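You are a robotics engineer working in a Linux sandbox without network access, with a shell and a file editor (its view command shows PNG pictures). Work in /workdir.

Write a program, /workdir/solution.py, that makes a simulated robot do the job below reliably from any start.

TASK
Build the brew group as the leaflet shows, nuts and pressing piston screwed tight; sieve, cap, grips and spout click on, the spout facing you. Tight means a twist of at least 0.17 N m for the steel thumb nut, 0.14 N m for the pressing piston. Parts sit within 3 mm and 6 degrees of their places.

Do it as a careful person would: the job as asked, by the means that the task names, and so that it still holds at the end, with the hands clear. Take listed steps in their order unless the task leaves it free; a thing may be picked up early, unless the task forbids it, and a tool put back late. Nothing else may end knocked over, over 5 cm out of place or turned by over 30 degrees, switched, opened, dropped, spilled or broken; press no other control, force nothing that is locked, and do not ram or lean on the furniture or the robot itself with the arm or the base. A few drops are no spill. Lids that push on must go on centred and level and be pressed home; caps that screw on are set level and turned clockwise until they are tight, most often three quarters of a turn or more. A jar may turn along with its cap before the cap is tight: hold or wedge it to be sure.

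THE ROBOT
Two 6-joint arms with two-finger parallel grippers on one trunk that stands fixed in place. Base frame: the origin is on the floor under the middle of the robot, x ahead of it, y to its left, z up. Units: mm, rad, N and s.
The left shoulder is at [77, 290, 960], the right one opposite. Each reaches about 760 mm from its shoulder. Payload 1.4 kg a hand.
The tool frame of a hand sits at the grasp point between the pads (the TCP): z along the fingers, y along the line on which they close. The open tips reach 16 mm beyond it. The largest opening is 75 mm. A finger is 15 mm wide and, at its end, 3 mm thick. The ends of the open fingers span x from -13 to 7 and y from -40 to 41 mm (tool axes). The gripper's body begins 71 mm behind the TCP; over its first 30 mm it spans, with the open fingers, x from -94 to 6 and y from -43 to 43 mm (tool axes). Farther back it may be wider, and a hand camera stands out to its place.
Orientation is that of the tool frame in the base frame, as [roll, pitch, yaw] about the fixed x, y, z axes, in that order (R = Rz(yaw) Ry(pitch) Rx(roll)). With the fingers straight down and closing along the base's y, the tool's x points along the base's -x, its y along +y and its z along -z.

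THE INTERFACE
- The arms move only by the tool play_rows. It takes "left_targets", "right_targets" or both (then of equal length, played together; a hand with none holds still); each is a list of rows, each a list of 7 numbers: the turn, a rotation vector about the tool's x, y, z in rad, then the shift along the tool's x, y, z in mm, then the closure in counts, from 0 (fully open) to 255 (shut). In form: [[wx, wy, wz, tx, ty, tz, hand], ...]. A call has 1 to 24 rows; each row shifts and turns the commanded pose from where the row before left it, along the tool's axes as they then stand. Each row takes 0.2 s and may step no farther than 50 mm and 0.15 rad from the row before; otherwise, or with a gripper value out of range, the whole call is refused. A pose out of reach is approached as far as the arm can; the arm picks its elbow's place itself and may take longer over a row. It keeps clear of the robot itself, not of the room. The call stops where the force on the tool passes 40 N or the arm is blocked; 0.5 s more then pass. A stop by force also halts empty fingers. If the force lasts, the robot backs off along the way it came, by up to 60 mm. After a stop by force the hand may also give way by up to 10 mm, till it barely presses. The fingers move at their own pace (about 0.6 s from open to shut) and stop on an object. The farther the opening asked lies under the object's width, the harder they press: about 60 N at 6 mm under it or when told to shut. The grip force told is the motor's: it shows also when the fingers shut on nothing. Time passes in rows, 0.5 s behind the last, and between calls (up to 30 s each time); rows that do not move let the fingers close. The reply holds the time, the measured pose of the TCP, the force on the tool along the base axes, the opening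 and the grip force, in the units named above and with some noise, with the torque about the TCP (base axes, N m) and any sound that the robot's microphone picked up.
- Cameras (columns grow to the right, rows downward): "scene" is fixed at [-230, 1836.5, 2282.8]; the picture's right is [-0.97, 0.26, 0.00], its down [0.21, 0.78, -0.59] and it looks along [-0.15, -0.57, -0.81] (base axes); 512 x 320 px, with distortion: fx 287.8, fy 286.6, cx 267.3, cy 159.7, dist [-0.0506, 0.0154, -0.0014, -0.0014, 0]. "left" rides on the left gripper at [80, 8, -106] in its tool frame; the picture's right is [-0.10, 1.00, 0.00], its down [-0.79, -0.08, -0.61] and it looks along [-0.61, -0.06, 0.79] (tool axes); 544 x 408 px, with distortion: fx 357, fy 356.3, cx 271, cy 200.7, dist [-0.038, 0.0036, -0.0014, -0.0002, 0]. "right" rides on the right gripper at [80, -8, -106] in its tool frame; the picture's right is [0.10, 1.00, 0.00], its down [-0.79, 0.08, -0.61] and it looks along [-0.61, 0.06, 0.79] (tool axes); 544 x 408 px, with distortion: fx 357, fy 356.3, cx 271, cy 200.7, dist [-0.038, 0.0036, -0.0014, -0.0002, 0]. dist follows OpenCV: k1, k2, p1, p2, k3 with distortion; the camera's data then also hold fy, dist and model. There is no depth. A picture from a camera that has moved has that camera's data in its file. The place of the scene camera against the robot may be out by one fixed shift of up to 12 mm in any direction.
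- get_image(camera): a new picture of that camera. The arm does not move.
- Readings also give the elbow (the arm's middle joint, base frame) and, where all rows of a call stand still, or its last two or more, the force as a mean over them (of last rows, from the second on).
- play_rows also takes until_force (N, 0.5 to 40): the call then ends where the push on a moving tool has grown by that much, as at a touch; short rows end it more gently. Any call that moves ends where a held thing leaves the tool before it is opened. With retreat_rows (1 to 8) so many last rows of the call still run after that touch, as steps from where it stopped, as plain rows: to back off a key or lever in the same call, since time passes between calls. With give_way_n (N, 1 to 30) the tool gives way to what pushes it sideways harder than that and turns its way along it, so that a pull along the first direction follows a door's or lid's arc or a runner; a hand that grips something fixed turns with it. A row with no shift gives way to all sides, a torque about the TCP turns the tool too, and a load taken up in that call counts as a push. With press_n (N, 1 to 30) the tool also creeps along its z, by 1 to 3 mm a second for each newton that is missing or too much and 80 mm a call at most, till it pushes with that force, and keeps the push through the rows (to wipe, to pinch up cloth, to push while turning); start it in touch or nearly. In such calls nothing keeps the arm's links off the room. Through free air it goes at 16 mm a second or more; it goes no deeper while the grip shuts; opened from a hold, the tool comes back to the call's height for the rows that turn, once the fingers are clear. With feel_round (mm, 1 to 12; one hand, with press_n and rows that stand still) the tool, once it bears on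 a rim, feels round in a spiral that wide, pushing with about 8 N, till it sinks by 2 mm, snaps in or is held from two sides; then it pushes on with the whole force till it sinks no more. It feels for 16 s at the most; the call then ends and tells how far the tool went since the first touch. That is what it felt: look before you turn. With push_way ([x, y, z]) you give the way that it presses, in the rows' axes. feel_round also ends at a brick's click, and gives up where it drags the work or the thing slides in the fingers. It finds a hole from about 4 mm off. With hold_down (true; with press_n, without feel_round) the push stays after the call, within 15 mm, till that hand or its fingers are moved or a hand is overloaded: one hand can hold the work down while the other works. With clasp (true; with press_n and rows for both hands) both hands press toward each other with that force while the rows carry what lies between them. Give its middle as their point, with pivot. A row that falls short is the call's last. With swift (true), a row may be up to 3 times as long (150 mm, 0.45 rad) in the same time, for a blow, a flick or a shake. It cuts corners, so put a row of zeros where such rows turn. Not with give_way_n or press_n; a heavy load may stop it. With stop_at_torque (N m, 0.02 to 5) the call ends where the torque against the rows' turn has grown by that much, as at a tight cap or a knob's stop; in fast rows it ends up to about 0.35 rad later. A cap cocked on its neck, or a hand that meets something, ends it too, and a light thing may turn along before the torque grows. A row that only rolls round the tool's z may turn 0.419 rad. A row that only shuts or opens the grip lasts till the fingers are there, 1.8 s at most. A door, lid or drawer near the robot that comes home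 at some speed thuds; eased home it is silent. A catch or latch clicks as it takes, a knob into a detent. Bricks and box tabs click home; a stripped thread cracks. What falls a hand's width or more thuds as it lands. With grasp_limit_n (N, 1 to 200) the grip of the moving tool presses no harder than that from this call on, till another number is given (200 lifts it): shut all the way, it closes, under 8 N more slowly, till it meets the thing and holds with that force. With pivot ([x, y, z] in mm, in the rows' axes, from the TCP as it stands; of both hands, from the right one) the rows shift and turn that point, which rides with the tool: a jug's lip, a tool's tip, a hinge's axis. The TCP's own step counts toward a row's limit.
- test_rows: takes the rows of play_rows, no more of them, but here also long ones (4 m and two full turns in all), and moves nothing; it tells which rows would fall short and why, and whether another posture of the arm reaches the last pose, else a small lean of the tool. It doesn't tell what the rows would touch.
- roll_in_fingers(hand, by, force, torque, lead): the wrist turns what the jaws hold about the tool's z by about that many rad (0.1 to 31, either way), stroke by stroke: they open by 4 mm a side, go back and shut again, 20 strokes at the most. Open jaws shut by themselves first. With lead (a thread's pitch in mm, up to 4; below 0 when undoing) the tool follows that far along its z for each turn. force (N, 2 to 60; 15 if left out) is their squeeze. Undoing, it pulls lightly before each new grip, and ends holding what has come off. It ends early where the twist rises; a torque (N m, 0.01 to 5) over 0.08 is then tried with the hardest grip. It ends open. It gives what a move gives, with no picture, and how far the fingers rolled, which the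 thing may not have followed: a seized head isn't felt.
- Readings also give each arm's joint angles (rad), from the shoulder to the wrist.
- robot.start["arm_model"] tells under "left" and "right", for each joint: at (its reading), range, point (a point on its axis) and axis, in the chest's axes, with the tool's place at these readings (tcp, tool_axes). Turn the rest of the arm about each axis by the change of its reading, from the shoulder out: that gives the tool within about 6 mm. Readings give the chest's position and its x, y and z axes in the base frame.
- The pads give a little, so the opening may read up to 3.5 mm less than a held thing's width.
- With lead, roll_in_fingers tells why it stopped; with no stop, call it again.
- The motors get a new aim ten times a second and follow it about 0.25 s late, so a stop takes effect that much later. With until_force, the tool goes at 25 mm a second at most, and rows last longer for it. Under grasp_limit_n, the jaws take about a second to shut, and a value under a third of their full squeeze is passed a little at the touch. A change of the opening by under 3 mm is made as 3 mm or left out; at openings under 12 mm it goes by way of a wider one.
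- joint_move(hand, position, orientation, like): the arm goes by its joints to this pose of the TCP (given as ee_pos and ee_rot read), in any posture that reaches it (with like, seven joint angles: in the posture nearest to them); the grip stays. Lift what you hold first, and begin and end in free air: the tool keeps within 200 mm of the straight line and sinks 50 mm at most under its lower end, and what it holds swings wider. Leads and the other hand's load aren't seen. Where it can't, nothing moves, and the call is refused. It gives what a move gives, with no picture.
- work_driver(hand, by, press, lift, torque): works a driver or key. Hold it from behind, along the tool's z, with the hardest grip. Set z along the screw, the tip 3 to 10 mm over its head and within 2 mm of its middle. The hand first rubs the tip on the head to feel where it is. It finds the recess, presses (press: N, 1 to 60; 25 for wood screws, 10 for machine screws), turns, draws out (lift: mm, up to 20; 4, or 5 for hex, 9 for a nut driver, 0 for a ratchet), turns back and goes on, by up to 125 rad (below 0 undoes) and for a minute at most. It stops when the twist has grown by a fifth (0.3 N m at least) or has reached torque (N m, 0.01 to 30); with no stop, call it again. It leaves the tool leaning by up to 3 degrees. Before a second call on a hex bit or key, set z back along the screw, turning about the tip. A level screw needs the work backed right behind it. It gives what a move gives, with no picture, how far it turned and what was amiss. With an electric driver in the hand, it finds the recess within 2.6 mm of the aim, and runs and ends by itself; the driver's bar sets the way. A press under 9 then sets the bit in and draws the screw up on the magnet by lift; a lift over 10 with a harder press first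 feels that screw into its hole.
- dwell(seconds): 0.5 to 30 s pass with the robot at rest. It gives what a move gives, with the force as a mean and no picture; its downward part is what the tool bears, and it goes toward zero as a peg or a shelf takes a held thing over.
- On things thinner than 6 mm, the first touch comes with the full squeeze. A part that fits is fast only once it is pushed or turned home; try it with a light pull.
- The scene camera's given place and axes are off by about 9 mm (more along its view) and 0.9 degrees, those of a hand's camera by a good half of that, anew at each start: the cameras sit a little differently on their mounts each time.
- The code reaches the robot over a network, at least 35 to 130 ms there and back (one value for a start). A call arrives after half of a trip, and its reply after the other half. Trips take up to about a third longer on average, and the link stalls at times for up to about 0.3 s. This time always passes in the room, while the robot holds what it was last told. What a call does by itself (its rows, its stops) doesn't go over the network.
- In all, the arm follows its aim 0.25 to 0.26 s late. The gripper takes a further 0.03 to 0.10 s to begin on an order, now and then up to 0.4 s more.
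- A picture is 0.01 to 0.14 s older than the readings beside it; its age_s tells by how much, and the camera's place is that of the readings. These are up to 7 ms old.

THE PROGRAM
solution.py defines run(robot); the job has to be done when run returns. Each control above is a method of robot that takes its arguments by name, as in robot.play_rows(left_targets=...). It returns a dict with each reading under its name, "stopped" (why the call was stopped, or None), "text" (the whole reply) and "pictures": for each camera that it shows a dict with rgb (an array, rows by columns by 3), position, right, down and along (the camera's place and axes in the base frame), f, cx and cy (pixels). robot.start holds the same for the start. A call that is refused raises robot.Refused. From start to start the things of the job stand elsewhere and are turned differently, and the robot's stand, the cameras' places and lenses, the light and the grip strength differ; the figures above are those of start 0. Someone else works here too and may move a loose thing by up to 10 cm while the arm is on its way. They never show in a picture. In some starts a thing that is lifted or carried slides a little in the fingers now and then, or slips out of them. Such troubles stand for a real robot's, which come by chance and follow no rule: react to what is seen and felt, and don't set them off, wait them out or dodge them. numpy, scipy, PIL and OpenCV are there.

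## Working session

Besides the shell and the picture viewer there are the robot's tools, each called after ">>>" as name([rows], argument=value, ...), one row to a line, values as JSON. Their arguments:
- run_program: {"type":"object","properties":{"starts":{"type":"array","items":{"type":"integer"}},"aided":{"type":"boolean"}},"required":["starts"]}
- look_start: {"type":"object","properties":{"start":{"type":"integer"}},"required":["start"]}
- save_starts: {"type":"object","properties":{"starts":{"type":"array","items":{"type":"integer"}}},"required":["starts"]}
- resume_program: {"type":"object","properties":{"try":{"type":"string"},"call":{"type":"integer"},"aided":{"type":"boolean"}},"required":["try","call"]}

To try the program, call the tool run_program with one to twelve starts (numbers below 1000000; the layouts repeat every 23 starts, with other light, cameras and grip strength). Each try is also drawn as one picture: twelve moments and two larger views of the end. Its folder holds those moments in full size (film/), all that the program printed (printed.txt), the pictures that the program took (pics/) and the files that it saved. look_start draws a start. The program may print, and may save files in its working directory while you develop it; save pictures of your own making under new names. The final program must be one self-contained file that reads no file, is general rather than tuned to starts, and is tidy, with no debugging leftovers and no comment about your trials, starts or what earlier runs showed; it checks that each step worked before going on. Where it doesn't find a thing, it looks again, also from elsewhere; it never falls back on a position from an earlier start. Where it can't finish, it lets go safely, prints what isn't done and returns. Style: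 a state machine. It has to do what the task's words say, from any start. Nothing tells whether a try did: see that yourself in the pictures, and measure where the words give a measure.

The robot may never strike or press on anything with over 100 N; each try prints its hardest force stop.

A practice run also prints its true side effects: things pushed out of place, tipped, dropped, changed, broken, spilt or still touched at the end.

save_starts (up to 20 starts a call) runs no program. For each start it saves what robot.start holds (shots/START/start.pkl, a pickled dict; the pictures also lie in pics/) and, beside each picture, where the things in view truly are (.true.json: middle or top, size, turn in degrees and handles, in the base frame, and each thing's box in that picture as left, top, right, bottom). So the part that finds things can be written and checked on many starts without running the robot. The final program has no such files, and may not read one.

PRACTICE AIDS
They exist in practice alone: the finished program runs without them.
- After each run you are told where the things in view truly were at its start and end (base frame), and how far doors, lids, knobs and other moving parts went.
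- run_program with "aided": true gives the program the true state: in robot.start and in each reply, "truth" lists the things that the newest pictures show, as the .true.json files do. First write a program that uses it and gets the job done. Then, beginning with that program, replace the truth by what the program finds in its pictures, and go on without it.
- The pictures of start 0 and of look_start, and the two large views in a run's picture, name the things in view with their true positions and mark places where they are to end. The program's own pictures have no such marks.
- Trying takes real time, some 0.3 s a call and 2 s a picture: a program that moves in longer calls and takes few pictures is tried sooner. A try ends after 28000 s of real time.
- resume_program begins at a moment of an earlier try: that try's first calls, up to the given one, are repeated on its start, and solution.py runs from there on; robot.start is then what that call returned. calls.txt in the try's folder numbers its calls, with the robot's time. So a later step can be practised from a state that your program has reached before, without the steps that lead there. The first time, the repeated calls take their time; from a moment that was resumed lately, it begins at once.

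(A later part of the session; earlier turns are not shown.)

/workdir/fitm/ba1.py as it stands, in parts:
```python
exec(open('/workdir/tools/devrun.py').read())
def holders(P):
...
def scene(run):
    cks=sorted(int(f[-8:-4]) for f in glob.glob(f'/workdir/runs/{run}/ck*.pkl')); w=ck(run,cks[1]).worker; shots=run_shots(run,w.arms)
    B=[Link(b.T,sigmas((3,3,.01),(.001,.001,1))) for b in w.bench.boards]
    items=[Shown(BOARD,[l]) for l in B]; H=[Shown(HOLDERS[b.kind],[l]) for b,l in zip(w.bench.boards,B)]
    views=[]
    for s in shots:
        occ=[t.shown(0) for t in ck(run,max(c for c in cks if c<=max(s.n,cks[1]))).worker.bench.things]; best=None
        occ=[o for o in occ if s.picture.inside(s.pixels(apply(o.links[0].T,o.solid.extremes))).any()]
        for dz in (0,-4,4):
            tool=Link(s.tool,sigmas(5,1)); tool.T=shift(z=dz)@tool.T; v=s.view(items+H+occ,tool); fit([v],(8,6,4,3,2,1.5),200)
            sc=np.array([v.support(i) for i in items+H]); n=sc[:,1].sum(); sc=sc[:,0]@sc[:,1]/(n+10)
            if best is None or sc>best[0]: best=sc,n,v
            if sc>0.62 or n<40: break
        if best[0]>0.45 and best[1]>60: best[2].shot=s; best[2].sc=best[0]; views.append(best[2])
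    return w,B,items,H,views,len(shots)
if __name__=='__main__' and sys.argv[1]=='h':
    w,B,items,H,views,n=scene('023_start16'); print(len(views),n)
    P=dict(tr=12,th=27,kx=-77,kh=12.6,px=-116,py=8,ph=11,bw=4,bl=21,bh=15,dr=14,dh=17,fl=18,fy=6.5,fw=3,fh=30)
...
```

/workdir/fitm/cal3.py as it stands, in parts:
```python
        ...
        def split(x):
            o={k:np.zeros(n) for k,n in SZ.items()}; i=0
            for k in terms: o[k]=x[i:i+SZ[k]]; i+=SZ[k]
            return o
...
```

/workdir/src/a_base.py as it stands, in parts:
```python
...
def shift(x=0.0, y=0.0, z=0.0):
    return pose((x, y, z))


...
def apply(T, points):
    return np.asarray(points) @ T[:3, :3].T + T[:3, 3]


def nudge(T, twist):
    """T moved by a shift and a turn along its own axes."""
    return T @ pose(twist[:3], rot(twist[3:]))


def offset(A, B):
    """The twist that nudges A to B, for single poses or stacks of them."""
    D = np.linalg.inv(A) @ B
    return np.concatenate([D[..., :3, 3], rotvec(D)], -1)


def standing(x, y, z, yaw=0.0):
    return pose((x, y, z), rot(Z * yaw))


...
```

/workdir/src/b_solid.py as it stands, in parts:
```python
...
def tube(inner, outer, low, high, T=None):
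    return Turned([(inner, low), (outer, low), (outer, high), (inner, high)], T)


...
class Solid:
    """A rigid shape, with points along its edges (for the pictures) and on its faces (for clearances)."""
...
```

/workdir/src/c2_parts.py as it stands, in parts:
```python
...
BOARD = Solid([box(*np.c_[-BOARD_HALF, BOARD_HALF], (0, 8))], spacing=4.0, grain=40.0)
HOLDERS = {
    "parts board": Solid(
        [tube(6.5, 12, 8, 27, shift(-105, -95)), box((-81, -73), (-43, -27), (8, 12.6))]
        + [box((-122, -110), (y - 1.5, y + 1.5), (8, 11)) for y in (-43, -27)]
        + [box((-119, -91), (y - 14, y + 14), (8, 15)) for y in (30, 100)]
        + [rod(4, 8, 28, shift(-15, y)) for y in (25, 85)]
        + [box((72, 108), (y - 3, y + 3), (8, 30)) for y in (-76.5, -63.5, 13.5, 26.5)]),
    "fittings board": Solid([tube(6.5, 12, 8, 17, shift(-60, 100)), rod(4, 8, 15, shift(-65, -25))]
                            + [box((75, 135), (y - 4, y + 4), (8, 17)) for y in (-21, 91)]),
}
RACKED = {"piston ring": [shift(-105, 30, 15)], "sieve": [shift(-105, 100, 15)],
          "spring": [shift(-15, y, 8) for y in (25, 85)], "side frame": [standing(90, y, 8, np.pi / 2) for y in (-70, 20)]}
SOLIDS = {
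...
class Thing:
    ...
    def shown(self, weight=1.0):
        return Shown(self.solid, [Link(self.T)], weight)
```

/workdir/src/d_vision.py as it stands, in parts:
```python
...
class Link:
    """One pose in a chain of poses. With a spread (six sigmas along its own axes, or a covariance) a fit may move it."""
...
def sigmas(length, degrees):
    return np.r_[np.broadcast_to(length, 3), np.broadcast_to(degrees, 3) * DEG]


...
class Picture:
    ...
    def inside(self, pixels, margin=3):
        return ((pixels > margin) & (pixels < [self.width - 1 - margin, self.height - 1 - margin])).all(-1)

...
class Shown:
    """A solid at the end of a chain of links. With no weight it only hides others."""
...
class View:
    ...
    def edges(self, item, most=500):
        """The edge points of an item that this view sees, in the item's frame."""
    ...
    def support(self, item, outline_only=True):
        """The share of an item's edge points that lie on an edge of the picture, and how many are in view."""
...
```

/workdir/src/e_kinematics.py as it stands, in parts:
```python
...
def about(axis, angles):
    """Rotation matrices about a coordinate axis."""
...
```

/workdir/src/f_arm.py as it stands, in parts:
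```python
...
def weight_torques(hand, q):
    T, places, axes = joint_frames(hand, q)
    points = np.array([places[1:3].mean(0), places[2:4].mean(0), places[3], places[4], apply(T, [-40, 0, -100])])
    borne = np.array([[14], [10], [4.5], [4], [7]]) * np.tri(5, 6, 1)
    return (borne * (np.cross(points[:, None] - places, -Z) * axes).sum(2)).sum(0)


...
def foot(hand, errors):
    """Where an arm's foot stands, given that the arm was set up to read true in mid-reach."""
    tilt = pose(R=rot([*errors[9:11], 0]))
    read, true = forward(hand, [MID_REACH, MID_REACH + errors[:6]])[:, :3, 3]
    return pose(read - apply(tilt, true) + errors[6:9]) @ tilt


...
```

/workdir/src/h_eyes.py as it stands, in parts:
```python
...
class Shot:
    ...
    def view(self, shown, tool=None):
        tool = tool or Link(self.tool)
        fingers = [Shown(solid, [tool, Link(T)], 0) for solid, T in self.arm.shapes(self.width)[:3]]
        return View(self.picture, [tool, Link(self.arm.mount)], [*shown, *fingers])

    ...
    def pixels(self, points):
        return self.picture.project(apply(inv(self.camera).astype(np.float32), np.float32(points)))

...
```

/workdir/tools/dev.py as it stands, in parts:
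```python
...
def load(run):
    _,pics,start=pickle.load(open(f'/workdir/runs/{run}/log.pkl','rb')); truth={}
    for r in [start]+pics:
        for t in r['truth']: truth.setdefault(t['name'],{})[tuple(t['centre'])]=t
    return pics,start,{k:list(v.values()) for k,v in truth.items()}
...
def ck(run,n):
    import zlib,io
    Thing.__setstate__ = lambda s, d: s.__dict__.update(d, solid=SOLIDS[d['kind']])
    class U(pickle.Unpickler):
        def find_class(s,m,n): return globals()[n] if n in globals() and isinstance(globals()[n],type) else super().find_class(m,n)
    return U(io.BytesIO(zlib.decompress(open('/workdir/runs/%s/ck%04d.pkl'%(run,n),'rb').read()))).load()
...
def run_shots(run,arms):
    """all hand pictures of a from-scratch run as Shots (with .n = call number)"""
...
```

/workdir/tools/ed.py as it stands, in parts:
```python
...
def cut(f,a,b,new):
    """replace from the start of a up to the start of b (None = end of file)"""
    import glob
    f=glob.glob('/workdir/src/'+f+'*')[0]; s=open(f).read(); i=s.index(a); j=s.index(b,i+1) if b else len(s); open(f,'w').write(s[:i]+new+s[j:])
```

```bash
cd /workdir; cat tools/ed.py; cat tools/devrun.py; grep -n "^def " tools/dev.py; sed -n '/^def run_shots/,/^def /p' tools/dev.py; sed -n '/^class Link/,$p' src/d_vision.py | head -150
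```

```text
def sub(f,a,b,n=1):
    import glob
    f=glob.glob('/workdir/src/'+f+'*')[0]; s=open(f).read(); assert a in s,(f,a); open(f,'w').write(s.replace(a,b,n))
def cut(f,a,b,new):
    """replace from the start of a up to the start of b (None = end of file)"""
    import glob
    f=glob.glob('/workdir/src/'+f+'*')[0]; s=open(f).read(); i=s.index(a); j=s.index(b,i+1) if b else len(s); open(f,'w').write(s[:i]+new+s[j:])
import os
os.environ['OMP_NUM_THREADS']='1'; os.environ['OPENBLAS_NUM_THREADS']='1'
exec(open('/workdir/tools/dev.py').read())
cv2.setNumThreads(1)
7:def camT(d): return pose(d['position'],Rotation.from_matrix(np.c_[d['right'],d['down'],d['along']]).as_matrix())
8:def toolT(s,h): return pose(s[h+'_ee_pos'],Rotation.from_euler('xyz',s[h+'_ee_rot']).as_matrix())
9:def overlay(view,sc=2,crop=None,items=None,gamma=0.7,pad=25,size=None,text=None):
27:def sheet(ims,cols,name='/workdir/pics/a.png'):
31:def load(run):
36:def truthT(t): return shift(*t['centre'][:2],t['foot_top_z'][0])@turn(Z,t['yaw']*DEG)
37:def coarse(view,link,reach=48,rolls=(-6,-4,-2,0,2,4,6),step=3):
49:def fit_params(build,P,free,views,items,rounds=(3,2,2,1.5,1.5,1.5),psig=1.0):
87:def load_survey(run):
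94:def calibrated(st):
99:def truth_thing(k,t):
101:def why(space,tool,width):
109:def ck(run,n):
115:def motion(run):
120:def run_shots(run,arms):
132:def offline_worker(run):
def run_shots(run,arms):
    """all hand pictures of a from-scratch run as Shots (with .n = call number)"""
    calls=[int(l.split()[0]) for l in open(f'/workdir/runs/{run}/calls.txt') if 'get_image' in l]
    files=[f for f in sorted(glob.glob(f'/workdir/runs/{run}/pics/*_[lr]*.png'),key=lambda f:int(f.split('/')[-1].split('_')[0])) if '/000_' not in f]
    st=pickle.load(open('/workdir/shots/0/start.pkl','rb')); A={h:Arm(h,st) for h in HANDS}; L=motion(run); k=0; shots=[]
    for n,f in zip(calls[-len(files):],files):
        while k<len(L) and L[k][0]<n:
            _,h,q0,a0,aims,q1=L[k][:6]; a=A[h]; a.q=q0; s=SIDE[h]
            a.note({h+'_joint angles':[-s*q1[0],q1[1],0,q1[2],q1[3],s*q1[4]+np.pi/2,s*q1[5]],h+'_ee_pos':forward(h,q1)[:3,3],h+'_gripper_width':L[k][10] if len(L[k])>10 else 14},list(aims)); k+=1
        h=f.split('_')[-1][:-4]; d=json.load(open(f[:-3]+'json')); d['rgb']=cv2.imread(f)[...,::-1]
        s=Shot(Picture(d),A[h]); s.arm=arms[HANDS.index(h)]; s.n=n; s.locate(); shots.append(s)
    return shots
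def offline_worker(run):
class Link:
    """One pose in a chain of poses. With a spread (six sigmas along its own axes, or a covariance) a fit may move it."""

    def __init__(self, T, spread=None):
        self.T, self.prior, self.information = T.copy(), T.copy(), None
        if spread is not None:
            spread = np.asarray(spread, float)
            self.information = np.diag(spread ** -2) if spread.ndim == 1 else np.linalg.inv(spread)
        self.covariance = None


def sigmas(length, degrees):
    return np.r_[np.broadcast_to(length, 3), np.broadcast_to(degrees, 3) * DEG]


def chained(links):
    T = np.eye(4)
    for link in links:
        T = T @ link.T
    return T


def doubled(normals):
    return np.c_[normals[:, 0] ** 2 - normals[:, 1] ** 2, 2 * normals[:, 0] * normals[:, 1]]


class Picture:
    """A camera's picture with its lens."""

    def __init__(self, data):
        self.rgb = np.ascontiguousarray(data["rgb"])
        self.height, self.width = self.rgb.shape[:2]
        self.f = np.array([data["f"], data.get("fy", data["f"])])
        self.centre = np.array([data["cx"], data["cy"]])
        self.dist = np.array(data.get("dist", np.zeros(5)), float)
        self.smooth = cv2.GaussianBlur(self.rgb.astype(np.float32), (0, 0), 0.6)
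        self.fields = {}

    def project(self, points):
        k1, k2, p1, p2, _ = self.dist
        x, y = np.moveaxis((points[..., :2] / points[..., 2:].clip(5)).clip(-1.6, 1.6), -1, 0)
        r = x * x + y * y
        gain = 1 + r * (k1 + r * k2)
        return np.stack([x * gain + 2 * p1 * x * y + p2 * (r + 2 * x * x),
                         y * gain + 2 * p2 * x * y + p1 * (r + 2 * y * y)], -1) * self.f + self.centre

    def rays(self, pixels):
        rays = np.c_[(np.reshape(pixels, (-1, 2)) - self.centre) / self.f, np.ones(np.size(pixels) // 2)]
        for _ in range(3):
            rays[:, :2] += (np.reshape(pixels, (-1, 2)) - self.project(100 * rays)) / self.f
        return rays

    def inside(self, pixels, margin=3):
        return ((pixels > margin) & (pixels < [self.width - 1 - margin, self.height - 1 - margin])).all(-1)

    def sample(self, pixels, image=None):
        grid = np.asarray(pixels, np.float32).reshape(len(pixels), -1, 2)
        image = self.smooth if image is None else image
        values = cv2.remap(image, grid, None, cv2.INTER_LINEAR, borderMode=cv2.BORDER_REPLICATE)
        return values.reshape(np.shape(pixels)[:-1] + image.shape[2:])

    def field(self, blur):
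        """Edge strength as a vector at twice the edge's angle, so that crossing edges cancel."""
        if not self.fields:
            gx, gy = cv2.Sobel(self.smooth, -1, 1, 0) / 8, cv2.Sobel(self.smooth, -1, 0, 1) / 8
            mean = np.full((1, 3), 1 / 3)
            xx, yy, xy, level = [cv2.transform(a, mean) for a in (gx * gx, gy * gy, gx * gy, self.smooth)]
            peak = cv2.dilate(xx + yy, np.ones((3, 3))) + (1.5 + 0.025 * level) ** 2
            self.fields[0] = np.dstack([xx - yy, 2 * xy]) / peak[..., None]
        if blur not in self.fields:
            self.fields[blur] = cv2.GaussianBlur(self.fields[0], (0, 0), blur)
        return self.fields[blur]

    def nearest_edges(self, pixels, normals, reach):
        """For each pixel, how far along its normal the likeliest edge lies, and how clear that edge is (0 to 1)."""
        steps = np.arange(-reach - 1.5, reach + 1.6, 0.5)
        line = pixels[:, None] + steps[:, None] * normals[:, None]
        aside = (normals[:, ::-1] * [1, -1])[:, None]
        left, middle, right = [self.sample(line + s * aside) for s in (-1, 0, 1)]
        profile = (left + middle + right) / 3
        across = ((profile[:, 2:] - profile[:, :-2]) ** 2).mean(2)
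        lengthwise = ((left - right)[:, 1:-1] ** 2).mean(2) / 4
        slope = np.sqrt(across)
        noise = (1.2 + 0.02 * profile[:, 1:-1].mean(2)) ** 2
        clear = (across / (across + 5 * lengthwise + noise))[:, 1:-1]
        before, here, after = slope[:, :-2], slope[:, 1:-1], slope[:, 2:]
        steps = steps[2:-2]
        worth = ((here >= before) & (here > after)) * clear * np.sqrt(here) * np.exp(-(steps / reach) ** 2)
        best = (np.arange(len(pixels)), worth.argmax(1))
        fine = 0.25 * (before - after)[best] / ((before - 2 * here + after)[best] - 1e-6)
        return steps[best[1]] + fine.clip(-0.5, 0.5), clear[best] * (worth[best] > 0)


class Shown:
    """A solid at the end of a chain of links. With no weight it only hides others."""

    def __init__(self, solid, links, weight=1.0):
        self.solid, self.links, self.weight = solid, links, weight


class View:
    """A picture, the chain of links to its camera, and what it shows."""

    def __init__(self, picture, camera, shown=()):
        self.picture, self.camera, self.shown = picture, camera, list(shown)

    def hidden(self, points, but=None):
        """Which points (base frame) lie behind one of the shown solids."""
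        eye, hidden = chained(self.camera)[:3, 3], np.zeros(len(points), bool)
        for other in self.shown:
            if other is not but:
                back = inv(chained(other.links))
                hidden |= other.solid.hides(apply(back, points), apply(back, eye))
        return hidden

    def in_front_of(self, item):
        """The other solids that may hide some of an item, as mere screens."""
        line = np.linspace(apply(chained(item.links), item.solid.middle), chained(self.camera)[:3, 3], 30)
        return [Shown(other.solid, [Link(chained(other.links))], 0) for other in self.shown if other is not item
                and other.solid.distance(apply(inv(chained(other.links)), line)).min() < item.solid.radius + 10]

    def edges(self, item, most=500):
        """The edge points of an item that this view sees, in the item's frame."""
        T = chained(item.links)
        to_camera = inv(chained(self.camera)) @ T
        edges = item.solid.edges(inv(to_camera)[:3, 3])
        ahead = apply(to_camera, edges[0])
        keep = np.flatnonzero((ahead[:, 2] > 20) & self.picture.inside(self.picture.project(ahead)))
        keep = keep[~self.hidden(apply(T, edges[0][keep] + 0.3 * edges[2][keep]), item)]
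        if len(keep) > most:
            keep = keep[np.linspace(0, len(keep) - 1, most).astype(int)]
        return [column[keep] for column in edges]

    def traced(self, item, edges):
        """Where edge points fall: in the camera's frame, as pixels, and their outward normals in the picture."""
        to_camera = inv(chained(self.camera)) @ chained(item.links)
        points = apply(to_camera, edges[0])
        pixels = self.picture.project(points)
        along, out = [self.picture.project(points + 0.05 * way @ to_camera[:3, :3].T) - pixels for way in edges[1:3]]
        normals = unit(along[:, ::-1] * [1, -1])
        return points, pixels, normals * np.where((normals * out).sum(1) < 0, -1, 1)[:, None]

    def best_shift(self, pixels, normals, reach, step=1):
        """The shift of a set of edge pixels that lays it best on the picture's edges, and its score."""
        span = np.arange(-(reach // step), reach // step + 1) * step
        shifts = np.stack(np.meshgrid(span, span), -1).reshape(-1, 2)
        field = self.picture.sample(shifts[:, None] + pixels, self.picture.field(0.8 * step))
        scores = field.reshape(len(shifts), -1) @ doubled(normals).ravel() / len(pixels)
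        return shifts[scores.argmax()], float(scores.max())
```

```bash
cd /workdir; python3 - <<'E'
exec(open('tools/ed.py').read())
cut('c2','HOLDERS = {','RACKED =','''HOLDERS = {
    "parts board": Solid(
        [tube(6.5, 12.5, 8, 29.7, shift(-105, -95)), box((-81, -73), (-43, -27), (8, 12.6))]
        + [box((-122, -110), (y - 1.5, y + 1.5), (8, 11)) for y in (-43.3, -26.7)]
        + [box((-109.2, -100.8), (y - 20.3, y + 20.3), (8, 15.2)) for y in (30, 100)]
        + [rod(13.4, 8, 18.3, shift(-105, y)) for y in (30, 100)]
        + [rod(4, 8, 28, shift(-15, y)) for y in (25, 85)]
        + [box((72, 108), (y - 3, y + 3), (8, 30)) for y in (-76.5, -63.5, 13.5, 26.5)]),
    "fittings board": Solid([tube(6.5, 12.5, 8, 16.7, shift(-60, 100)), rod(3.5, 8, 15.4, shift(-65, -25))]
                            + [box((75, 128), (y - 4, y + 4), (8, 15.7)) for y in (-20, 90)]),
}
''')
s=open('tools/dev.py').read()
s=s.replace("s.arm=arms[HANDS.index(h)]; s.n=n;","s.q,s.slack,s.aim=A[h].q,A[h].slack,A[h].aim; s.arm=arms[HANDS.index(h)]; s.n=n;")
open('tools/dev.py','w').write(s)
E
cat > fitm/ba2.py <<'E'
exec(open('/workdir/tools/devrun.py').read())
for run in sys.argv[1:]:
    cks=sorted(int(f[-8:-4]) for f in glob.glob(f'/workdir/runs/{run}/ck*.pkl')); w=ck(run,cks[1]).worker; shots=run_shots(run,w.arms)
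    out=[]
    for s in shots:
        if run=='023_start16' and s.n>357: break
        occ=[t.shown(0) for t in ck(run,max(c for c in cks if c<=max(s.n,cks[1]))).worker.bench.things]
        occ=[o for o in occ if s.picture.inside(s.pixels(apply(o.links[0].T,o.solid.extremes))).any()]
        for bi,b in enumerate(w.bench.boards):
            items=[b.shown(),Shown(HOLDERS[b.kind],[Link(b.T)])]; best=None
            for dz in (0,-4,4):
                tool=Link(s.tool,sigmas(20,5)); tool.T=shift(z=dz)@tool.T; v=s.view(items+occ,tool)
                if sum(len(v.edges(i)[0]) for i in items)<40: break
                t2=Link(tool.T,sigmas(4,0.3)); v2=s.view(items+occ,t2); fit([v2],(8,6,4,3),200); tool.T=t2.T; fit([v],(3,2,1.5,1.5),300)
                sc=np.array([v.support(i) for i in items]); n=sc[:,1].sum(); sc=sc[:,0]@sc[:,1]/(n+10)
                if best is None or sc>best[0]: best=sc,n,tool
                if sc>0.62: break
            if best and best[0]>0.45: out.append(dict(hand=s.arm.hand,q=s.q,slack=s.slack,aim=s.aim,n=s.n,sc=best[0],cnt=best[1],board=bi,T=inv(b.T)@best[2].T,cov=best[2].covariance,width=s.width))
    pickle.dump(dict(S=out,boards=[b.T for b in w.bench.boards],errors=[a.errors for a in w.arms],mounts=[a.mount for a in w.arms]),open(f'/workdir/fitm/ba_{run}.pkl','wb')); print(run,len(shots),len(out),flush=True)
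E
for r in runs/01[7-9]_* runs/02[0-3]_*; do echo $r $(ls $r/pics | wc -l) $(ls $r/ck* | head -2 | tr '\n' ' ') $(wc -l < $r/calls.txt); done
```

```text
runs/017_start1 90 runs/017_start1/ck0000.pkl runs/017_start1/ck0042.pkl 204
runs/017_start10 76 runs/017_start10/ck0000.pkl runs/017_start10/ck0042.pkl 170
runs/017_start16 62 runs/017_start16/ck0000.pkl runs/017_start16/ck0042.pkl 112
runs/017_start17 84 runs/017_start17/ck0000.pkl runs/017_start17/ck0042.pkl 155
runs/018_start1 42 runs/018_start1/ck0000.pkl 42
runs/018_start10 80 runs/018_start10/ck0000.pkl runs/018_start10/ck0042.pkl 175
runs/018_start16 82 runs/018_start16/ck0000.pkl runs/018_start16/ck0042.pkl 159
runs/018_start17 76 runs/018_start17/ck0000.pkl runs/018_start17/ck0042.pkl 141
runs/019_start17 6 180
runs/020_start1 46 runs/020_start1/ck0000.pkl runs/020_start1/ck0042.pkl 46
runs/020_start12 46 runs/020_start12/ck0000.pkl runs/020_start12/ck0042.pkl 46
runs/020_start16 46 runs/020_start16/ck0000.pkl runs/020_start16/ck0042.pkl 46
runs/021_start1 168 runs/021_start1/ck0000.pkl runs/021_start1/ck0042.pkl 315
runs/021_start12 132 runs/021_start12/ck0000.pkl runs/021_start12/ck0042.pkl 312
runs/021_start16 146 runs/021_start16/ck0000.pkl runs/021_start16/ck0042.pkl 269
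runs/022_start12 88 runs/022_start12/ck0312.pkl runs/022_start12/ck0314.pkl 657
runs/023_start10 84 runs/023_start10/ck0000.pkl runs/023_start10/ck0042.pkl 226
runs/023_start16 186 runs/023_start16/ck0000.pkl runs/023_start16/ck0042.pkl 411
runs/023_start8 46 runs/023_start8/ck0000.pkl runs/023_start8/ck0042.pkl 46ls: cannot access 'runs/019_start17/ck*': No such file or directory
```

```bash
cd /workdir; (time python3 fitm/ba2.py 021_start1 021_start12 023_start10 017_start1 018_start16 018_start17) 2>&1 | tail -12 & (python3 fitm/ba2.py 021_start16 023_start16 017_start10 017_start17 018_start10) 2>&1 | tail; wait
```

```text
021_start16 70 97
023_start16 90 102
017_start10 35 49
017_start17 39 40
018_start10 37 62
021_start1 81 96
021_start12 63 85
023_start10 39 60
017_start1 42 39
018_start16 38 56
018_start17 35 54

real	1m35.757s
user	1m33.261s
sys	0m0.697s
```

```bash
cd /workdir; cat > fitm/ba3.py <<'E'
exec(open('/workdir/tools/devrun.py').read())
np.set_printoptions(precision=2,suppress=True,linewidth=200)
D=[pickle.load(open(f,'rb')) for f in sorted(glob.glob('fitm/ba_*.pkl'))]
for d in D:
    d['S']=[s for s in d['S'] if s['sc']>0.55 and s['cnt']>80]
    for s in d['S']: s['W']=np.linalg.inv(np.linalg.cholesky(s['cov']*2.25+np.diag(sigmas(0.5,0.1)**2)))
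    d['G']={h:{k:np.array([s[k] for s in d['S'] if s['hand']==h]) for k in ('q','slack','aim','W','T','board','n','cov')} for h in HANDS}
    for h,g in d['G'].items(): g['tau']=np.array([weight_torques(h,q) for q in g['q']])
def fk(hand,q,dl):
    q=q-PITCH_ZERO; R=np.broadcast_to(np.eye(3),q.shape[:-1]+(3,3)); p=SHOULDERS[hand]
    for k,axis in enumerate(AXES): p=p+R@(LIMBS[k]+dl[k]); R=R@about(axis,q[...,k])
    T=np.zeros(q.shape[:-1]+(4,4)); T[...,:3,:3],T[...,:3,3],T[...,3,3]=R,p,1; return T@WRIST_TO_TOOL
EXTRA=dict(flex=np.array([1e-7,1e-6,2e-6,4e-6,4e-6,4e-6]),gain=np.full(6,.01),mount=sigmas(1,.3),limb=np.full(18,1.5),sin=np.full(12,.01),sin2=np.full(12,.005),slack=np.full(6,.7))
def model(h,g,x,use):
    e=ERROR_MEAN+x[:11]*ERROR_SPREAD; k=11; P={}
    for u in use: P[u]=x[k:k+len(EXTRA[u])]*EXTRA[u]; k+=len(EXTRA[u])
    q=g['q']; b=q+g['slack']*(1+P.get('slack',0))+(FLEX+P.get('flex',0))*(g['tau']-[0,9500,5500,400,0,0])+P.get('gain',0)*(q-MID_REACH)+e[:6]
    if 'sin' in P: b=b+P['sin'][:6]*np.sin(q-MID_REACH)+P['sin'][6:]*(np.cos(q-MID_REACH)-1)
    if 'sin2' in P: b=b+P['sin2'][:6]*np.sin(2*(q-MID_REACH))+P['sin2'][6:]*(np.cos(2*(q-MID_REACH))-1)
    T=foot(h,e)@fk(h,b,P.get('limb',np.zeros(18)).reshape(6,3))
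    return T@nudge(np.eye(4),P['mount']) if 'mount' in P else T
def solve(d,use,train=1e9):
    m=11+sum(len(EXTRA[u]) for u in use)
    def tw(x):
        B=np.array([T@standing(10*v[0],10*v[1],0,.05*v[2]) for T,v in zip(d['boards'],x[2*m:].reshape(2,3))]); out=[]
        for i,(h,g) in enumerate(d['G'].items()):
            M=model(h,g,x[i*m:(i+1)*m],use); out.append((offset(B[g['board']]@g['T'],M),M))
        return out
    def res(x): return np.concatenate([x]+[(np.einsum('nij,nj->ni',g['W'],t)[g['n']<train]).ravel() for (t,_),g in zip(tw(x),d['G'].values())])
    x0=np.zeros(2*m+6)
    for i in (0,1): x0[i*m:i*m+11]=(d['errors'][i]-ERROR_MEAN)/ERROR_SPREAD
    r=least_squares(res,x0,loss='soft_l1',f_scale=1.5,ftol=1e-5); return r,tw(r.x),m
if __name__=='__main__':
  for use in [u.split(',') if u!='-' else [] for u in sys.argv[1:]]:
    R=[solve(d,use) for d in D]; X_=np.array([r.x[i*m:(i+1)*m] for r,_,m in R for i in (0,1)])
    print(use,'cost',round(sum(r.cost for r,_,_ in R)),'n',sum(len(d['S']) for d in D)); print('  mean',X_.mean(0)); print('  std ',X_.std(0),flush=True)
E
(python3 fitm/ba3.py - flex gain mount > /tmp/a1 &  python3 fitm/ba3.py limb sin sin2 slack > /tmp/a2; wait); cat /tmp/a1 /tmp/a2
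```

```text
[] cost 2536 n 402
  mean [-0.02  0.13  0.4  -0.04  0.02 -0.11 -0.01 -0.03  0.38  0.29 -0.02]
  std  [0.32 0.53 0.63 0.53 0.46 0.66 0.15 0.46 0.15 0.42 0.46]
['flex'] cost 2379 n 402
  mean [-0.02  0.59  0.03 -0.02  0.06 -0.08 -0.02 -0.05  0.42  0.13 -0.16 -0.   -0.68 -0.6   0.67  1.11 -0.01]
  std  [0.36 0.72 0.67 0.52 0.46 0.68 0.13 0.55 0.17 0.48 0.54 0.   0.66 1.14 0.89 1.03 0.01]
['gain'] cost 2268 n 402
  mean [-0.1   0.34  0.01  0.05  0.07 -0.08  0.   -0.05  0.45  0.13 -0.2   0.25  0.12  0.38 -0.19 -0.46  0.04]
  std  [0.42 0.63 0.69 0.57 0.45 0.68 0.15 0.58 0.2  0.44 0.56 0.23 0.65 0.36 0.56 0.47 0.18]
['mount'] cost 2356 n 402
  mean [-0.03  0.02  0.35 -0.    0.02 -0.1  -0.01 -0.03  0.15  0.26  0.18  0.2   0.19 -1.15  0.1  -0.55 -0.03]
  std  [0.35 0.53 0.53 0.52 0.46 0.66 0.14 0.35 0.3  0.5  0.44 0.5  0.59 0.84 0.42 0.39 0.1 ]
['limb'] cost 2260 n 402
  mean [ 0.11  0.04  0.55 -0.02  0.06 -0.1  -0.08 -0.03  0.24  0.15 -0.17 -0.03 -0.01  0.07  0.35 -0.06  0.07 -0.24 -0.06  0.26 -0.07 -0.06  1.2   0.12 -0.06 -0.07  0.12 -0.23  0.83]
  std  [0.38 0.41 0.56 0.53 0.46 0.68 0.28 0.66 0.36 0.45 0.54 0.1  0.22 0.1  0.91 0.24 0.1  0.21 0.24 0.72 0.19 0.24 0.8  0.41 0.24 0.97 0.41 0.61 0.81]
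['sin'] cost 2180 n 402
  mean [-0.08  0.32  0.02  0.04  0.07 -0.09  0.   -0.04  0.47  0.07 -0.22  0.38 -0.04  0.34 -0.15 -0.42  0.04  0.75  0.45 -0.37  0.29 -0.45 -0.1 ]
  std  [0.43 0.61 0.59 0.54 0.46 0.68 0.15 0.57 0.18 0.42 0.55 0.45 0.57 0.38 0.46 0.41 0.31 0.75 0.49 0.71 0.64 0.71 0.27]
['sin2'] cost 2168 n 402
  mean [-0.08  0.31  0.03  0.04  0.07 -0.09  0.01 -0.04  0.5   0.03 -0.23  0.42 -0.26  0.29 -0.16 -0.43 -0.02  0.4   0.45 -0.41  0.27 -0.47 -0.11]
  std  [0.4  0.63 0.61 0.54 0.46 0.69 0.14 0.55 0.17 0.42 0.54 0.48 0.56 0.4  0.43 0.42 0.49 0.43 0.58 0.55 0.57 0.75 0.26]
['slack'] cost 2425 n 402
  mean [-0.01  0.26  0.37 -0.06  0.01 -0.1  -0.02 -0.04  0.36  0.31 -0.01  0.2   0.75 -0.32  0.16  0.54 -0.35]
  std  [0.32 0.63 0.64 0.51 0.45 0.66 0.15 0.47 0.17 0.43 0.48 0.27 1.13 0.69 0.27 0.71 0.4 ]
```

```bash
cd /workdir; cat > fitm/ba4.py <<'E'
__name__='x'; exec(open('/workdir/fitm/ba3.py').read())
names=sorted(glob.glob('fitm/ba_*.pkl'))
for nm,d in zip(names,D):
    r,t,m=solve(d,[],43)
    for (h,g),(tw,M) in zip(d['G'].items(),t):
        for k in range(len(tw)):
            R=M[k,:3,:3]; e=R@tw[k,:3]; sg=np.sqrt(np.diag(R@g['cov'][k][:3,:3]@R.T))*1.5
            if (M[k,2,3]<850 or np.abs(e/(sg+.5)).max()>2.5) and sg.max()<2: print(nm[8:-4],h[0],g['n'][k],g['board'][k],M[k,:3,3].round(),g['q'][k].round(1),'e',e.round(1),'s',sg.round(1),(tw[k,3:]*1000).round())
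E
python3 fitm/ba4.py | head -90
```

```text
017_start1 l 67 1 [ 435. -101.  813.] [-0.7  1.1  0.9  0.9 -0.1  1.4] e [-4.2  2.7 -3.1] s [0.3 1.  0.9] [13. 15. -4.]
017_start1 r 44 1 [393. -51. 796.] [0.7 0.9 1.3 0.9 0.  0.1] e [-2.8 -1.6 -3.5] s [1.8 1.5 2. ] [ 23. -18.  -1.]
017_start1 r 48 1 [404. -51. 806.] [ 0.6  0.9  1.3  1.  -0.  -0. ] e [-3.5  0.3 -5.1] s [0.6 1.  1.3] [26. 15. -1.]
017_start1 r 64 1 [ 448. -116.  801.] [0.5 0.7 1.5 0.9 0.2 1.8] e [-3.5 -0.8 -0.7] s [0.7 0.5 1.2] [ 1. -2. -4.]
017_start17 l 115 0 [374. 399. 810.] [ 0.4  0.5  2.   0.8 -0.3 -1.9] e [ 0.9 -0.   1.1] s [0.3 0.4 0.6] [  0. -10.  -7.]
017_start17 l 131 0 [375. 398. 811.] [ 0.4  0.5  2.   0.8 -0.3 -1.9] e [5.2 1.4 2. ] s [0.3 0.4 0.7] [-0. -6. -5.]
018_start10 l 44 0 [577. 131. 824.] [-0.3  1.1  0.7  1.   0.2  0.6] e [ 7.4  5.6 -7.6] s [1.6 1.4 1.1] [  6. -13.   1.]
018_start10 l 46 0 [569. 300. 911.] [ 0.   1.   0.6  1.4 -0.3 -1. ] e [-2.   9.9  7.7] s [1.6 1.4 2. ] [11. -6.  3.]
018_start10 r 112 0 [332. -53. 880.] [0.7 0.4 1.7 0.8 0.  0. ] e [-3.3  6.2 -6.9] s [1.4 1.4 1.8] [  5. -17.  14.]
018_start16 l 106 0 [355. 197. 837.] [-0.3  0.5  1.8  0.9 -0.   0.1] e [ 2.3 -2.4  1.7] s [0.6 0.6 0.5] [-9. -3. -5.]
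018_start16 l 108 0 [363. 166. 835.] [-0.4  0.4  2.   0.9  0.1  1.9] e [ 4.8 -1.7 -0.2] s [0.3 0.2 0.6] [-14.  -1.   3.]
018_start16 r 44 1 [ 383. -146.  819.] [0.5 0.6 1.7 0.8 0.  0.1] e [-1.5 -0.6 -0.5] s [0.5 0.9 0.6] [ 0.  3. -2.]
018_start16 r 46 1 [ 393. -123.  815.] [ 0.5  0.5  1.8  0.8 -0.2 -1.8] e [-1.  -1.4  1. ] s [0.3 0.4 0.6] [-5. 11. -1.]
018_start16 r 48 1 [ 395. -144.  831.] [0.4 0.6 1.6 0.9 0.  0. ] e [-1.7 -1.1 -1.4] s [0.3 1.2 0.8] [-2.  0.  3.]
018_start17 l 44 0 [359. 236. 832.] [-0.2  0.4  1.9  0.8 -0.  -0. ] e [ 1.6 -0.4  1.5] s [0.8 0.5 0.7] [-2. -7. -4.]
018_start17 l 46 0 [372. 206. 828.] [-0.2  0.4  2.   0.8  0.1  1.9] e [1.5 0.9 1.2] s [0.4 0.4 0.7] [ 2.  3. -3.]
018_start17 l 48 0 [370. 232. 839.] [-0.2  0.2  2.2  0.4 -0.1 -0.1] e [ 2.  -0.7  2.4] s [0.4 0.5 0.7] [-3.  3.  4.]
018_start17 l 103 0 [350. 357. 822.] [ 0.2  0.4  2.   0.7 -0.   0.1] e [1.  0.8 2.3] s [0.2 0.3 0.3] [ 2. -2. -2.]
018_start17 l 105 0 [369. 387. 818.] [ 0.2  0.4  2.1  0.8 -0.2 -1.8] e [1.5 1.5 1.4] s [0.3 0.3 0.7] [  2. -13.  -4.]
018_start17 l 116 0 [352. 355. 823.] [ 0.2  0.4  2.   0.7 -0.   0.1] e [1.2 0.8 2. ] s [0.2 0.3 0.3] [ 0. -1. -1.]
018_start17 l 118 0 [371. 388. 818.] [ 0.2  0.4  2.1  0.8 -0.2 -1.8] e [2.2 2.2 2.2] s [0.3 0.3 0.7] [ 2. -6. -1.]
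018_start17 l 131 0 [352. 355. 822.] [ 0.2  0.4  2.   0.7 -0.   0.1] e [1.4 1.  2.4] s [0.2 0.3 0.3] [ 0. -1. -2.]
018_start17 l 133 0 [371. 388. 817.] [ 0.2  0.4  2.   0.8 -0.2 -1.8] e [2.  2.  2.5] s [0.3 0.3 0.6] [ 1. -1. -0.]
018_start17 l 135 0 [357. 358. 816.] [ 0.3  0.   2.7 -0.3 -0.2 -0.2] e [2.4 1.3 5.6] s [0.2 0.2 0.2] [-3. -0.  1.]
018_start17 r 91 0 [350.  37. 879.] [ 0.9  0.7  1.2  1.   0.  -0. ] e [-3.7  4.3  4.6] s [1.1 1.1 1.5] [27. 18. 10.]
021_start1 l 10 0 [409. 558. 944.] [ 0.6  0.5  1.3  1.2 -0.2 -1.5] e [ 1.4 -3.8  1.8] s [1.3 0.5 1.8] [-4. 14.  3.]
021_start1 l 65 1 [ 437. -100.  811.] [-0.9  1.   1.   0.9 -0.1 -1.6] e [-5.7  4.7 -3.5] s [0.5 0.4 1.2] [-17.   4.   1.]
021_start1 l 207 1 [393.   5. 943.] [-0.7  0.6  1.1  1.2 -0.1 -0.6] e [-6.6  9.9 -0.3] s [1.1 0.8 1.1] [ 5.  8. 20.]
021_start1 l 307 1 [302.  79. 885.] [-0.7  0.3  1.9  0.8  0.   0.2] e [-4.7 11.2  2.3] s [0.8 1.  1.7] [-2.  6. 19.]
021_start1 l 313 1 [302.  80. 884.] [-0.7  0.3  1.9  0.8  0.   0.2] e [-4.7 11.3  2.8] s [0.8 1.1 1.8] [-1.  7. 20.]
021_start1 r 25 1 [ 304. -443.  942.] [-0.4  0.2  1.8  1.3  0.1  1.3] e [ 2.1  2.9 -1. ] s [0.9 0.6 1.8] [2. 4. 0.]
021_start1 r 27 1 [ 375. -424.  942.] [-0.4  0.4  1.4  1.4  0.3  0.9] e [ 0.   2.6 -1.7] s [0.9 0.5 1.6] [-1.  2.  1.]
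021_start1 r 46 1 [394. -38. 791.] [ 0.6  0.7  1.6  0.9 -0.2 -1.7] e [-1.7 -0.9  3.1] s [0.5 0.6 0.7] [-17.  26.   4.]
021_start1 r 48 1 [403. -52. 803.] [ 0.6  0.9  1.3  1.  -0.  -0.1] e [-3.7  1.7 -6.6] s [0.5 1.  1.3] [41. 20. -1.]
021_start1 r 59 1 [ 422. -110.  798.] [ 0.5  0.7  1.6  0.6 -0.  -0. ] e [-2.7  0.8 -0.1] s [0.6 0.6 0.7] [17. -4. -1.]
021_start1 r 61 1 [ 447. -117.  798.] [0.5 0.7 1.5 0.9 0.2 1.8] e [-3.4  0.5 -0.8] s [0.7 0.5 1.2] [ 2.  1. -1.]
021_start1 r 158 1 [ 571. -160.  803.] [ 0.4  1.1  0.9  1.  -0.7 -1.5] e [-4.2 -1.1 -2.8] s [0.4 0.3 0.3] [-2.  0.  7.]
021_start1 r 210 1 [ 297. -465.  938.] [-0.5  0.2  1.8  1.3  0.1  1.5] e [-13.7   5.2   1.5] s [0.7 0.7 1.7] [ 1. -3. 16.]
021_start1 r 212 1 [ 366. -399.  949.] [-0.4  0.4  1.5  1.3  0.3  0.5] e [-10.8   4.2   2.4] s [0.9 0.9 1.8] [-4.  6. 13.]
021_start1 r 247 1 [497. -48. 831.] [ 0.5  0.8  1.2  0.7 -0.  -0.1] e [-7.   5.6 -2.6] s [1.3 1.7 2. ] [ 9. -9. 18.]
021_start1 r 253 1 [522. -46. 806.] [ 0.5  1.2  0.6  1.2 -0.2 -1.2] e [-7.5  3.1 -1.8] s [1.1 0.6 1. ] [-2.  4. 22.]
021_start1 r 260 1 [372. -40. 912.] [ 0.7  0.5  1.4  1.1 -0.1 -0.7] e [-6.   9.7  0. ] s [0.6 0.7 1.4] [ 0.  3. 20.]
021_start1 r 270 1 [375. -37. 900.] [ 0.7  0.6  1.4  1.  -0.1 -0.7] e [-5.8  9.1  0.2] s [0.6 0.6 1.4] [ 0.  1. 20.]
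021_start1 r 278 1 [ 533. -298.  846.] [-0.1  0.9  1.1  1.2  0.5  1.6] e [-12.5   3.8  -0.4] s [0.5 0.3 0.4] [14.  2. 16.]
021_start1 r 280 1 [ 526. -113.  788.] [ 0.4  0.8  1.6  0.2 -0.1 -0.2] e [-8.7  4.6  0.8] s [1.8 0.4 0.7] [10. -5. 20.]
021_start1 r 283 1 [ 551. -109.  815.] [ 0.4  1.   1.1  0.8 -0.  -0.1] e [-10.1   4.   -3. ] s [0.9 0.5 0.9] [10. -5. 18.]
021_start12 l 44 0 [341.  59. 833.] [-0.7  0.7  1.5  0.9  0.  -0. ] e [-1.4 -0.3 -0.7] s [1.4 0.7 1.3] [-27.   4.  -5.]
021_start12 l 46 0 [330.  25. 829.] [-0.8  0.6  1.7  0.9  0.2  1.9] e [0.8 1.3 0.9] s [0.6 0.7 1.1] [-0. -7. -2.]
021_start12 l 67 1 [ 396. -169.  805.] [-0.9  1.2  0.7  0.9 -0.4 -0.7] e [-2.7 -0.9 -4.2] s [0.4 0.6 0.5] [ -5. -10.  -3.]
021_start12 l 174 1 [366. -71. 942.] [-0.9  0.7  1.   1.1 -0.  -0.1] e [-0.3 -3.3 -2.9] s [1.  0.7 1.3] [-12.   3.  -5.]
021_start12 l 198 1 [363.   8. 946.] [-0.8  0.6  1.2  1.2  0.   0.1] e [ 0.1 -4.2 -4. ] s [1.5 0.9 1.9] [-9. -0. -6.]
021_start12 r 50 0 [351.  45. 840.] [0.9 0.9 1.1 1.1 0.  0.1] e [ 0.3  0.2 -1.7] s [0.4 0.7 1.1] [-2.  3. -2.]
021_start12 r 61 1 [ 384. -174.  803.] [0.4 0.5 1.9 0.7 0.  0. ] e [ 2.9  1.4 -3. ] s [1.  1.3 1.5] [19. -9.  5.]
021_start12 r 63 1 [ 391. -154.  799.] [ 0.4  0.4  2.   0.6 -0.2 -1.8] e [ 4.6 -0.3  0.3] s [0.7 0.8 0.9] [-6.  7.  4.]
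021_start16 l 75 0 [365. 190. 847.] [-0.3  0.2  2.1  0.5 -0.  -0. ] e [ 2.8 -2.3  1.9] s [0.3 0.4 0.4] [0. 3. 5.]
021_start16 l 99 0 [367. 243. 819.] [-0.2  0.5  1.9  0.8 -0.  -0.1] e [ 2.5 -1.5  1.7] s [0.3 0.4 0.3] [-6. -2. -0.]
021_start16 l 101 0 [379. 209. 817.] [-0.2  0.4  2.   0.8  0.2  1.8] e [ 2.6 -1.6  1. ] s [0.2 0.2 0.5] [ 7. -1. -1.]
021_start16 l 170 0 [381. 303. 812.] [ 0.   0.6  1.8  0.8 -0.  -0. ] e [ 2.5 -0.8  1.9] s [0.1 0.3 0.2] [-3. -1. -0.]
021_start16 l 188 0 [383. 307. 811.] [ 0.   0.6  1.8  0.8 -0.  -0. ] e [ 2.3 -1.6  1.9] s [0.1 0.2 0.2] [-3. -2. -3.]
021_start16 l 190 0 [394. 285. 809.] [-0.   0.5  2.   0.8  0.2  1.8] e [ 3.5 -1.5  1.6] s [0.3 0.3 0.6] [10.  2. -4.]
021_start16 l 210 0 [381. 306. 811.] [ 0.   0.6  1.8  0.8 -0.  -0. ] e [ 2.5 -1.9  1.7] s [0.1 0.2 0.2] [-5. -1. -3.]
021_start16 l 245 0 [349. 344. 930.] [ 0.2  0.3  1.7  1.2 -0.4 -0.7] e [ 0.4 -3.   1.7] s [0.5 0.7 0.7] [-4.  3. -4.]
021_start16 r 44 1 [ 381. -148.  818.] [0.5 0.6 1.7 0.8 0.  0.1] e [-0.5 -0.7 -0.5] s [1.3 1.2 1. ] [10.  3.  1.]
021_start16 r 46 1 [ 394. -124.  815.] [ 0.5  0.5  1.8  0.8 -0.2 -1.8] e [ 0.1 -2.1  0.5] s [0.3 0.4 0.6] [-4.  8.  2.]
021_start16 r 48 1 [ 395. -146.  831.] [ 0.4  0.6  1.6  0.9  0.  -0. ] e [-1. -2. -2.] s [0.4 0.9 0.8] [-3. -2.  3.]
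021_start16 r 69 0 [338. 156. 831.] [1.  1.  0.9 0.9 0.  0. ] e [-0.5 -5.4 -2.3] s [0.3 0.2 0.4] [-1.  3.  1.]
023_start10 l 105 1 [480.   3. 840.] [-0.6  1.   0.8  1.2 -0.3 -1.1] e [0.6 0.7 2.3] s [1.3 0.8 0.7] [-3.  8. -3.]
023_start10 l 117 1 [482.   3. 834.] [-0.6  1.   0.9  1.1 -0.3 -1.1] e [-0.1  0.3  1.8] s [1.4 0.8 0.9] [-2. 10. -2.]
023_start10 l 123 0 [439. 423. 811.] [0.3 0.6 1.7 0.9 0.2 1.8] e [-1.   0.3  1.3] s [1.5 1.4 1.6] [ 3.  0. -3.]
023_start16 l 74 0 [366. 190. 848.] [-0.3  0.2  2.2  0.5  0.   0. ] e [ 3.4 -2.4  1.9] s [0.3 0.5 0.4] [1. 2. 4.]
023_start16 l 120 0 [368. 242. 819.] [-0.2  0.5  1.9  0.8 -0.  -0.1] e [ 3.3 -2.2  1.7] s [0.3 0.4 0.3] [-7. -2. -5.]
023_start16 l 122 0 [382. 208. 818.] [-0.2  0.4  2.   0.8  0.2  1.8] e [ 4.1 -2.7  1. ] s [0.2 0.2 0.5] [ 7.  0. -3.]
023_start16 r 44 1 [ 381. -147.  819.] [0.5 0.6 1.7 0.8 0.  0.1] e [-1.  -0.1  0.1] s [1.1 1.1 0.9] [5. 1. 0.]
023_start16 r 46 1 [ 394. -123.  816.] [ 0.5  0.5  1.8  0.8 -0.2 -1.8] e [-0.3 -0.9  1.5] s [0.4 0.4 0.7] [-9.  6. -1.]
023_start16 r 48 1 [ 395. -145.  831.] [ 0.4  0.6  1.6  0.9  0.  -0.1] e [-1.6 -0.2 -0.2] s [0.5 1.1 0.7] [4. 5. 3.]
023_start16 r 68 0 [339. 160. 833.] [1.  1.  0.9 0.9 0.  0. ] e [-0.1 -3.  -0.7] s [0.3 0.2 0.4] [ 2. -2. -0.]
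```

```bash
cd /workdir; sed -i "s/^for d in D:$/for nm,d in zip(sorted(glob.glob('fitm\/ba_*.pkl')),D):\n    d['S']=[s for s in d['S'] if s['n']<{'021_start1':160,'017_start17':120}.get(nm[8:-4],1e9)]/" fitm/ba3.py; cat > fitm/ba5.py <<'E'
__name__='x'; exec(open('/workdir/fitm/ba3.py').read())
from scipy.sparse import lil_matrix
for use in [u.split(',') if u!='-' else [] for u in sys.argv[1:]]:
    ns=sum(len(EXTRA[u]) for u in use)
    def one(d,x,sh):
        B=np.array([T@standing(10*v[0],10*v[1],0,.05*v[2]) for T,v in zip(d['boards'],x[22:].reshape(2,3))]); out=[x]
        for i,(h,g) in enumerate(d['G'].items()): out.append(np.einsum('nij,nj->ni',g['W'],offset(B[g['board']]@g['T'],model(h,g,np.r_[x[i*11:i*11+11],sh],use))).ravel())
        return np.concatenate(out)
    xs=[solve(d,[])[0].x for d in D]; sh=np.zeros(ns)
    for it in range(12):
        N=np.zeros((ns+28*len(D),)*2); b=np.zeros(len(N)); N[:ns,:ns]=np.eye(ns)/4; b[:ns]=-sh/4; cost=0
        for k,(d,x) in enumerate(zip(D,xs)):
            r=one(d,x,sh); J=np.array([(one(d,x+e[ns:]*1e-4,sh+e[:ns]*1e-4)-r)/1e-4 for e in np.eye(ns+28)]); w=1/(1+(r/2)**2); w[:28]=1
            ix=np.r_[np.arange(ns),ns+28*k+np.arange(28)].astype(int); N[np.ix_(ix,ix)]+=(J*w)@J.T; b[ix]-=(J*w)@r; cost+=(2*np.log(1+(r/2)**2)).sum()
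        s=np.linalg.solve(N,b); sh+=s[:ns]; xs=[x+s[ns+28*k:ns+28*k+28] for k,x in enumerate(xs)]
    sg=np.sqrt(np.diag(np.linalg.inv(N))); print(use,round(cost)); k=0
    for u in use:
        n=len(EXTRA[u]); f={'flex':1e6,'gain':1e3,'sin':1e3,'mount':np.array([1,1,1,1e3,1e3,1e3])}.get(u,1); print('  ',u,sh[k:k+n]*EXTRA[u]*f,'\n      +-',sg[k:k+n]*EXTRA[u]*f); k+=n
    E=np.array([x[:22].reshape(2,11) for x in xs])*ERROR_SPREAD+ERROR_MEAN; f=np.r_[np.full(6,1e3),1,1,1,1e3,1e3]; print('   errors L',E[:,0].mean(0)*f,'\n   errors R',E[:,1].mean(0)*f,'\n   std',E.std(0).mean(0)*f,flush=True)
E
(python3 fitm/ba5.py - flex,slack mount,slack flex,mount,slack > /tmp/a1 &  python3 fitm/ba5.py limb,slack flex,mount,slack,limb,sin > /tmp/a2; wait); cat /tmp/a1 /tmp/a2
```

```text
[] 1620
   errors L [ -1.05  17.24   7.4  -27.52   5.7  -13.18  -0.04   1.67   1.99   1.09 -16.95] 
   errors R [  0.78  21.6    3.75  24.13  -4.44   1.49  -0.06  -1.84   1.63   0.49 -19.42] 
   std [ 2.78  4.93  6.53 16.56 12.65 31.07  0.63  0.35  0.5   1.64  3.83]
['flex', 'slack'] 1475
   flex [ 0.   -0.37 -3.91  6.54 14.17 -3.34] 
      +- [0.2  0.08 0.38 0.74 1.44 7.88]
   slack [ 0.13  0.5  -0.43  1.04  0.21 -0.3 ] 
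      +- [0.03 0.12 0.4  0.68 0.1  0.13]
   errors L [ -0.69  21.14   2.46 -23.54   5.75 -13.25  -0.05   1.75   2.6    0.51 -18.92] 
   errors R [  0.33  27.29  -3.2   28.39  -3.09   2.63  -0.06  -1.96   2.11   0.63 -21.35] 
   std [ 2.96  4.41  6.2  17.06 12.7  31.49  0.57  0.37  0.46  1.64  4.03]
['mount', 'slack'] 1466
   mount [-0.05  0.26 -2.43 -0.89 -3.82  2.31] 
      +- [0.09 0.33 0.21 0.31 0.34 7.3 ]
   slack [ 0.14  0.7  -1.01  0.91  0.39 -0.42] 
      +- [0.03 0.11 0.4  0.67 0.09 0.13]
   errors L [ -1.57  16.43   8.09 -26.86   7.01 -10.81   0.03   1.3   -0.7    0.95 -14.18] 
   errors R [  1.55  23.53   2.15  24.53  -5.63   3.67  -0.12  -1.54  -0.87  -0.47 -17.72] 
   std [ 3.31  4.62  5.31 16.74 13.14 31.32  0.67  0.32  0.62  1.88  4.09]
['flex', 'mount', 'slack'] 1401
   flex [ 0.   -0.42 -3.25  5.87 12.97 -0.04] 
      +- [0.2  0.08 0.38 0.89 2.16 7.89]
   mount [ 0.01  0.24 -0.73 -0.49 -4.18  2.11] 
      +- [0.09 0.33 0.34 0.31 0.35 7.3 ]
   slack [ 0.14  0.47 -0.68  0.7   0.28 -0.43] 
      +- [0.03 0.12 0.4  0.68 0.09 0.13]
   errors L [ -1.47  19.65   2.94 -22.89   6.88 -10.83  -0.04   1.53   1.35   0.88 -15.56] 
   errors R [  1.23  26.15  -3.37  29.45  -4.39   4.04  -0.08  -1.8    1.16  -0.55 -18.92] 
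   std [ 3.35  4.47  4.96 16.89 12.87 31.57  0.62  0.34  0.5   1.69  4.08]
['limb', 'slack'] 1435
   limb [-1.03  0.21  1.63  0.34 -0.22  1.63 -0.47 -0.22  0.23  1.73 -0.22  3.38 -0.29 -0.22 -0.47 -0.29 -0.42  1.8 ] 
      +- [1.84 1.83 2.27 0.58 2.6  2.27 0.68 2.6  0.25 0.96 2.6  0.35 2.13 2.6  0.4  2.13 0.28 0.23]
   slack [ 0.14  0.48  0.17  1.3   0.3  -0.3 ] 
      +- [0.03 0.12 0.41 0.68 0.1  0.13]
   errors L [  0.22  14.96   3.34 -18.59   7.33 -15.06   0.24   2.13   0.47  -0.04 -17.87] 
   errors R [  0.89  23.35  -0.57  28.85  -2.66   1.79  -0.41  -2.09  -0.06  -0.28 -20.79] 
   std [ 2.85  5.13  4.98 15.3  12.86 31.3   0.58  0.34  0.59  1.92  4.32]
['flex', 'mount', 'slack', 'limb', 'sin'] 1318
   flex [ 0.    0.39 -3.61 10.71  6.81  0.82] 
      +- [0.2  1.04 1.2  2.82 7.11 7.91]
   mount [ 0.15  0.32  0.21  0.17 -4.7   3.11] 
      +- [0.1  0.33 1.67 0.35 0.43 7.35]
   slack [ 0.15  0.33 -0.1   1.07  0.23 -0.18] 
      +- [0.04 0.13 0.41 0.7  0.1  0.16]
   limb [-1.43 -0.03  1.45  4.27 -0.15  1.45 -1.95 -0.15 -0.68  1.06 -0.15  0.24  0.14 -0.15  0.6   0.14 -0.57 -0.47] 
      +- [1.88 1.84 2.3  1.23 2.6  2.3  0.85 2.6  0.82 1.21 2.6  0.82 2.14 2.6  0.73 2.14 0.29 1.69]
   sin [ 1.33  1.64  3.77  3.94 -5.35  0.96  0.79 10.35 -7.07 14.97 -8.95  0.47] 
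      +- [0.56 6.48 3.41 3.17 3.39 0.39 0.81 7.18 2.28 2.45 3.59 0.43]
   errors L [  0.16  13.86   4.23 -14.36   7.22 -11.82   0.21   2.14   0.38   0.01 -16.87] 
   errors R [  0.99  23.72  -1.8   34.78  -3.66   4.55  -0.44  -2.14  -0.02   0.17 -19.62] 
   std [ 3.14  5.37  4.71 16.75 12.82 31.54  0.57  0.39  0.51  1.83  4.5 ]
```

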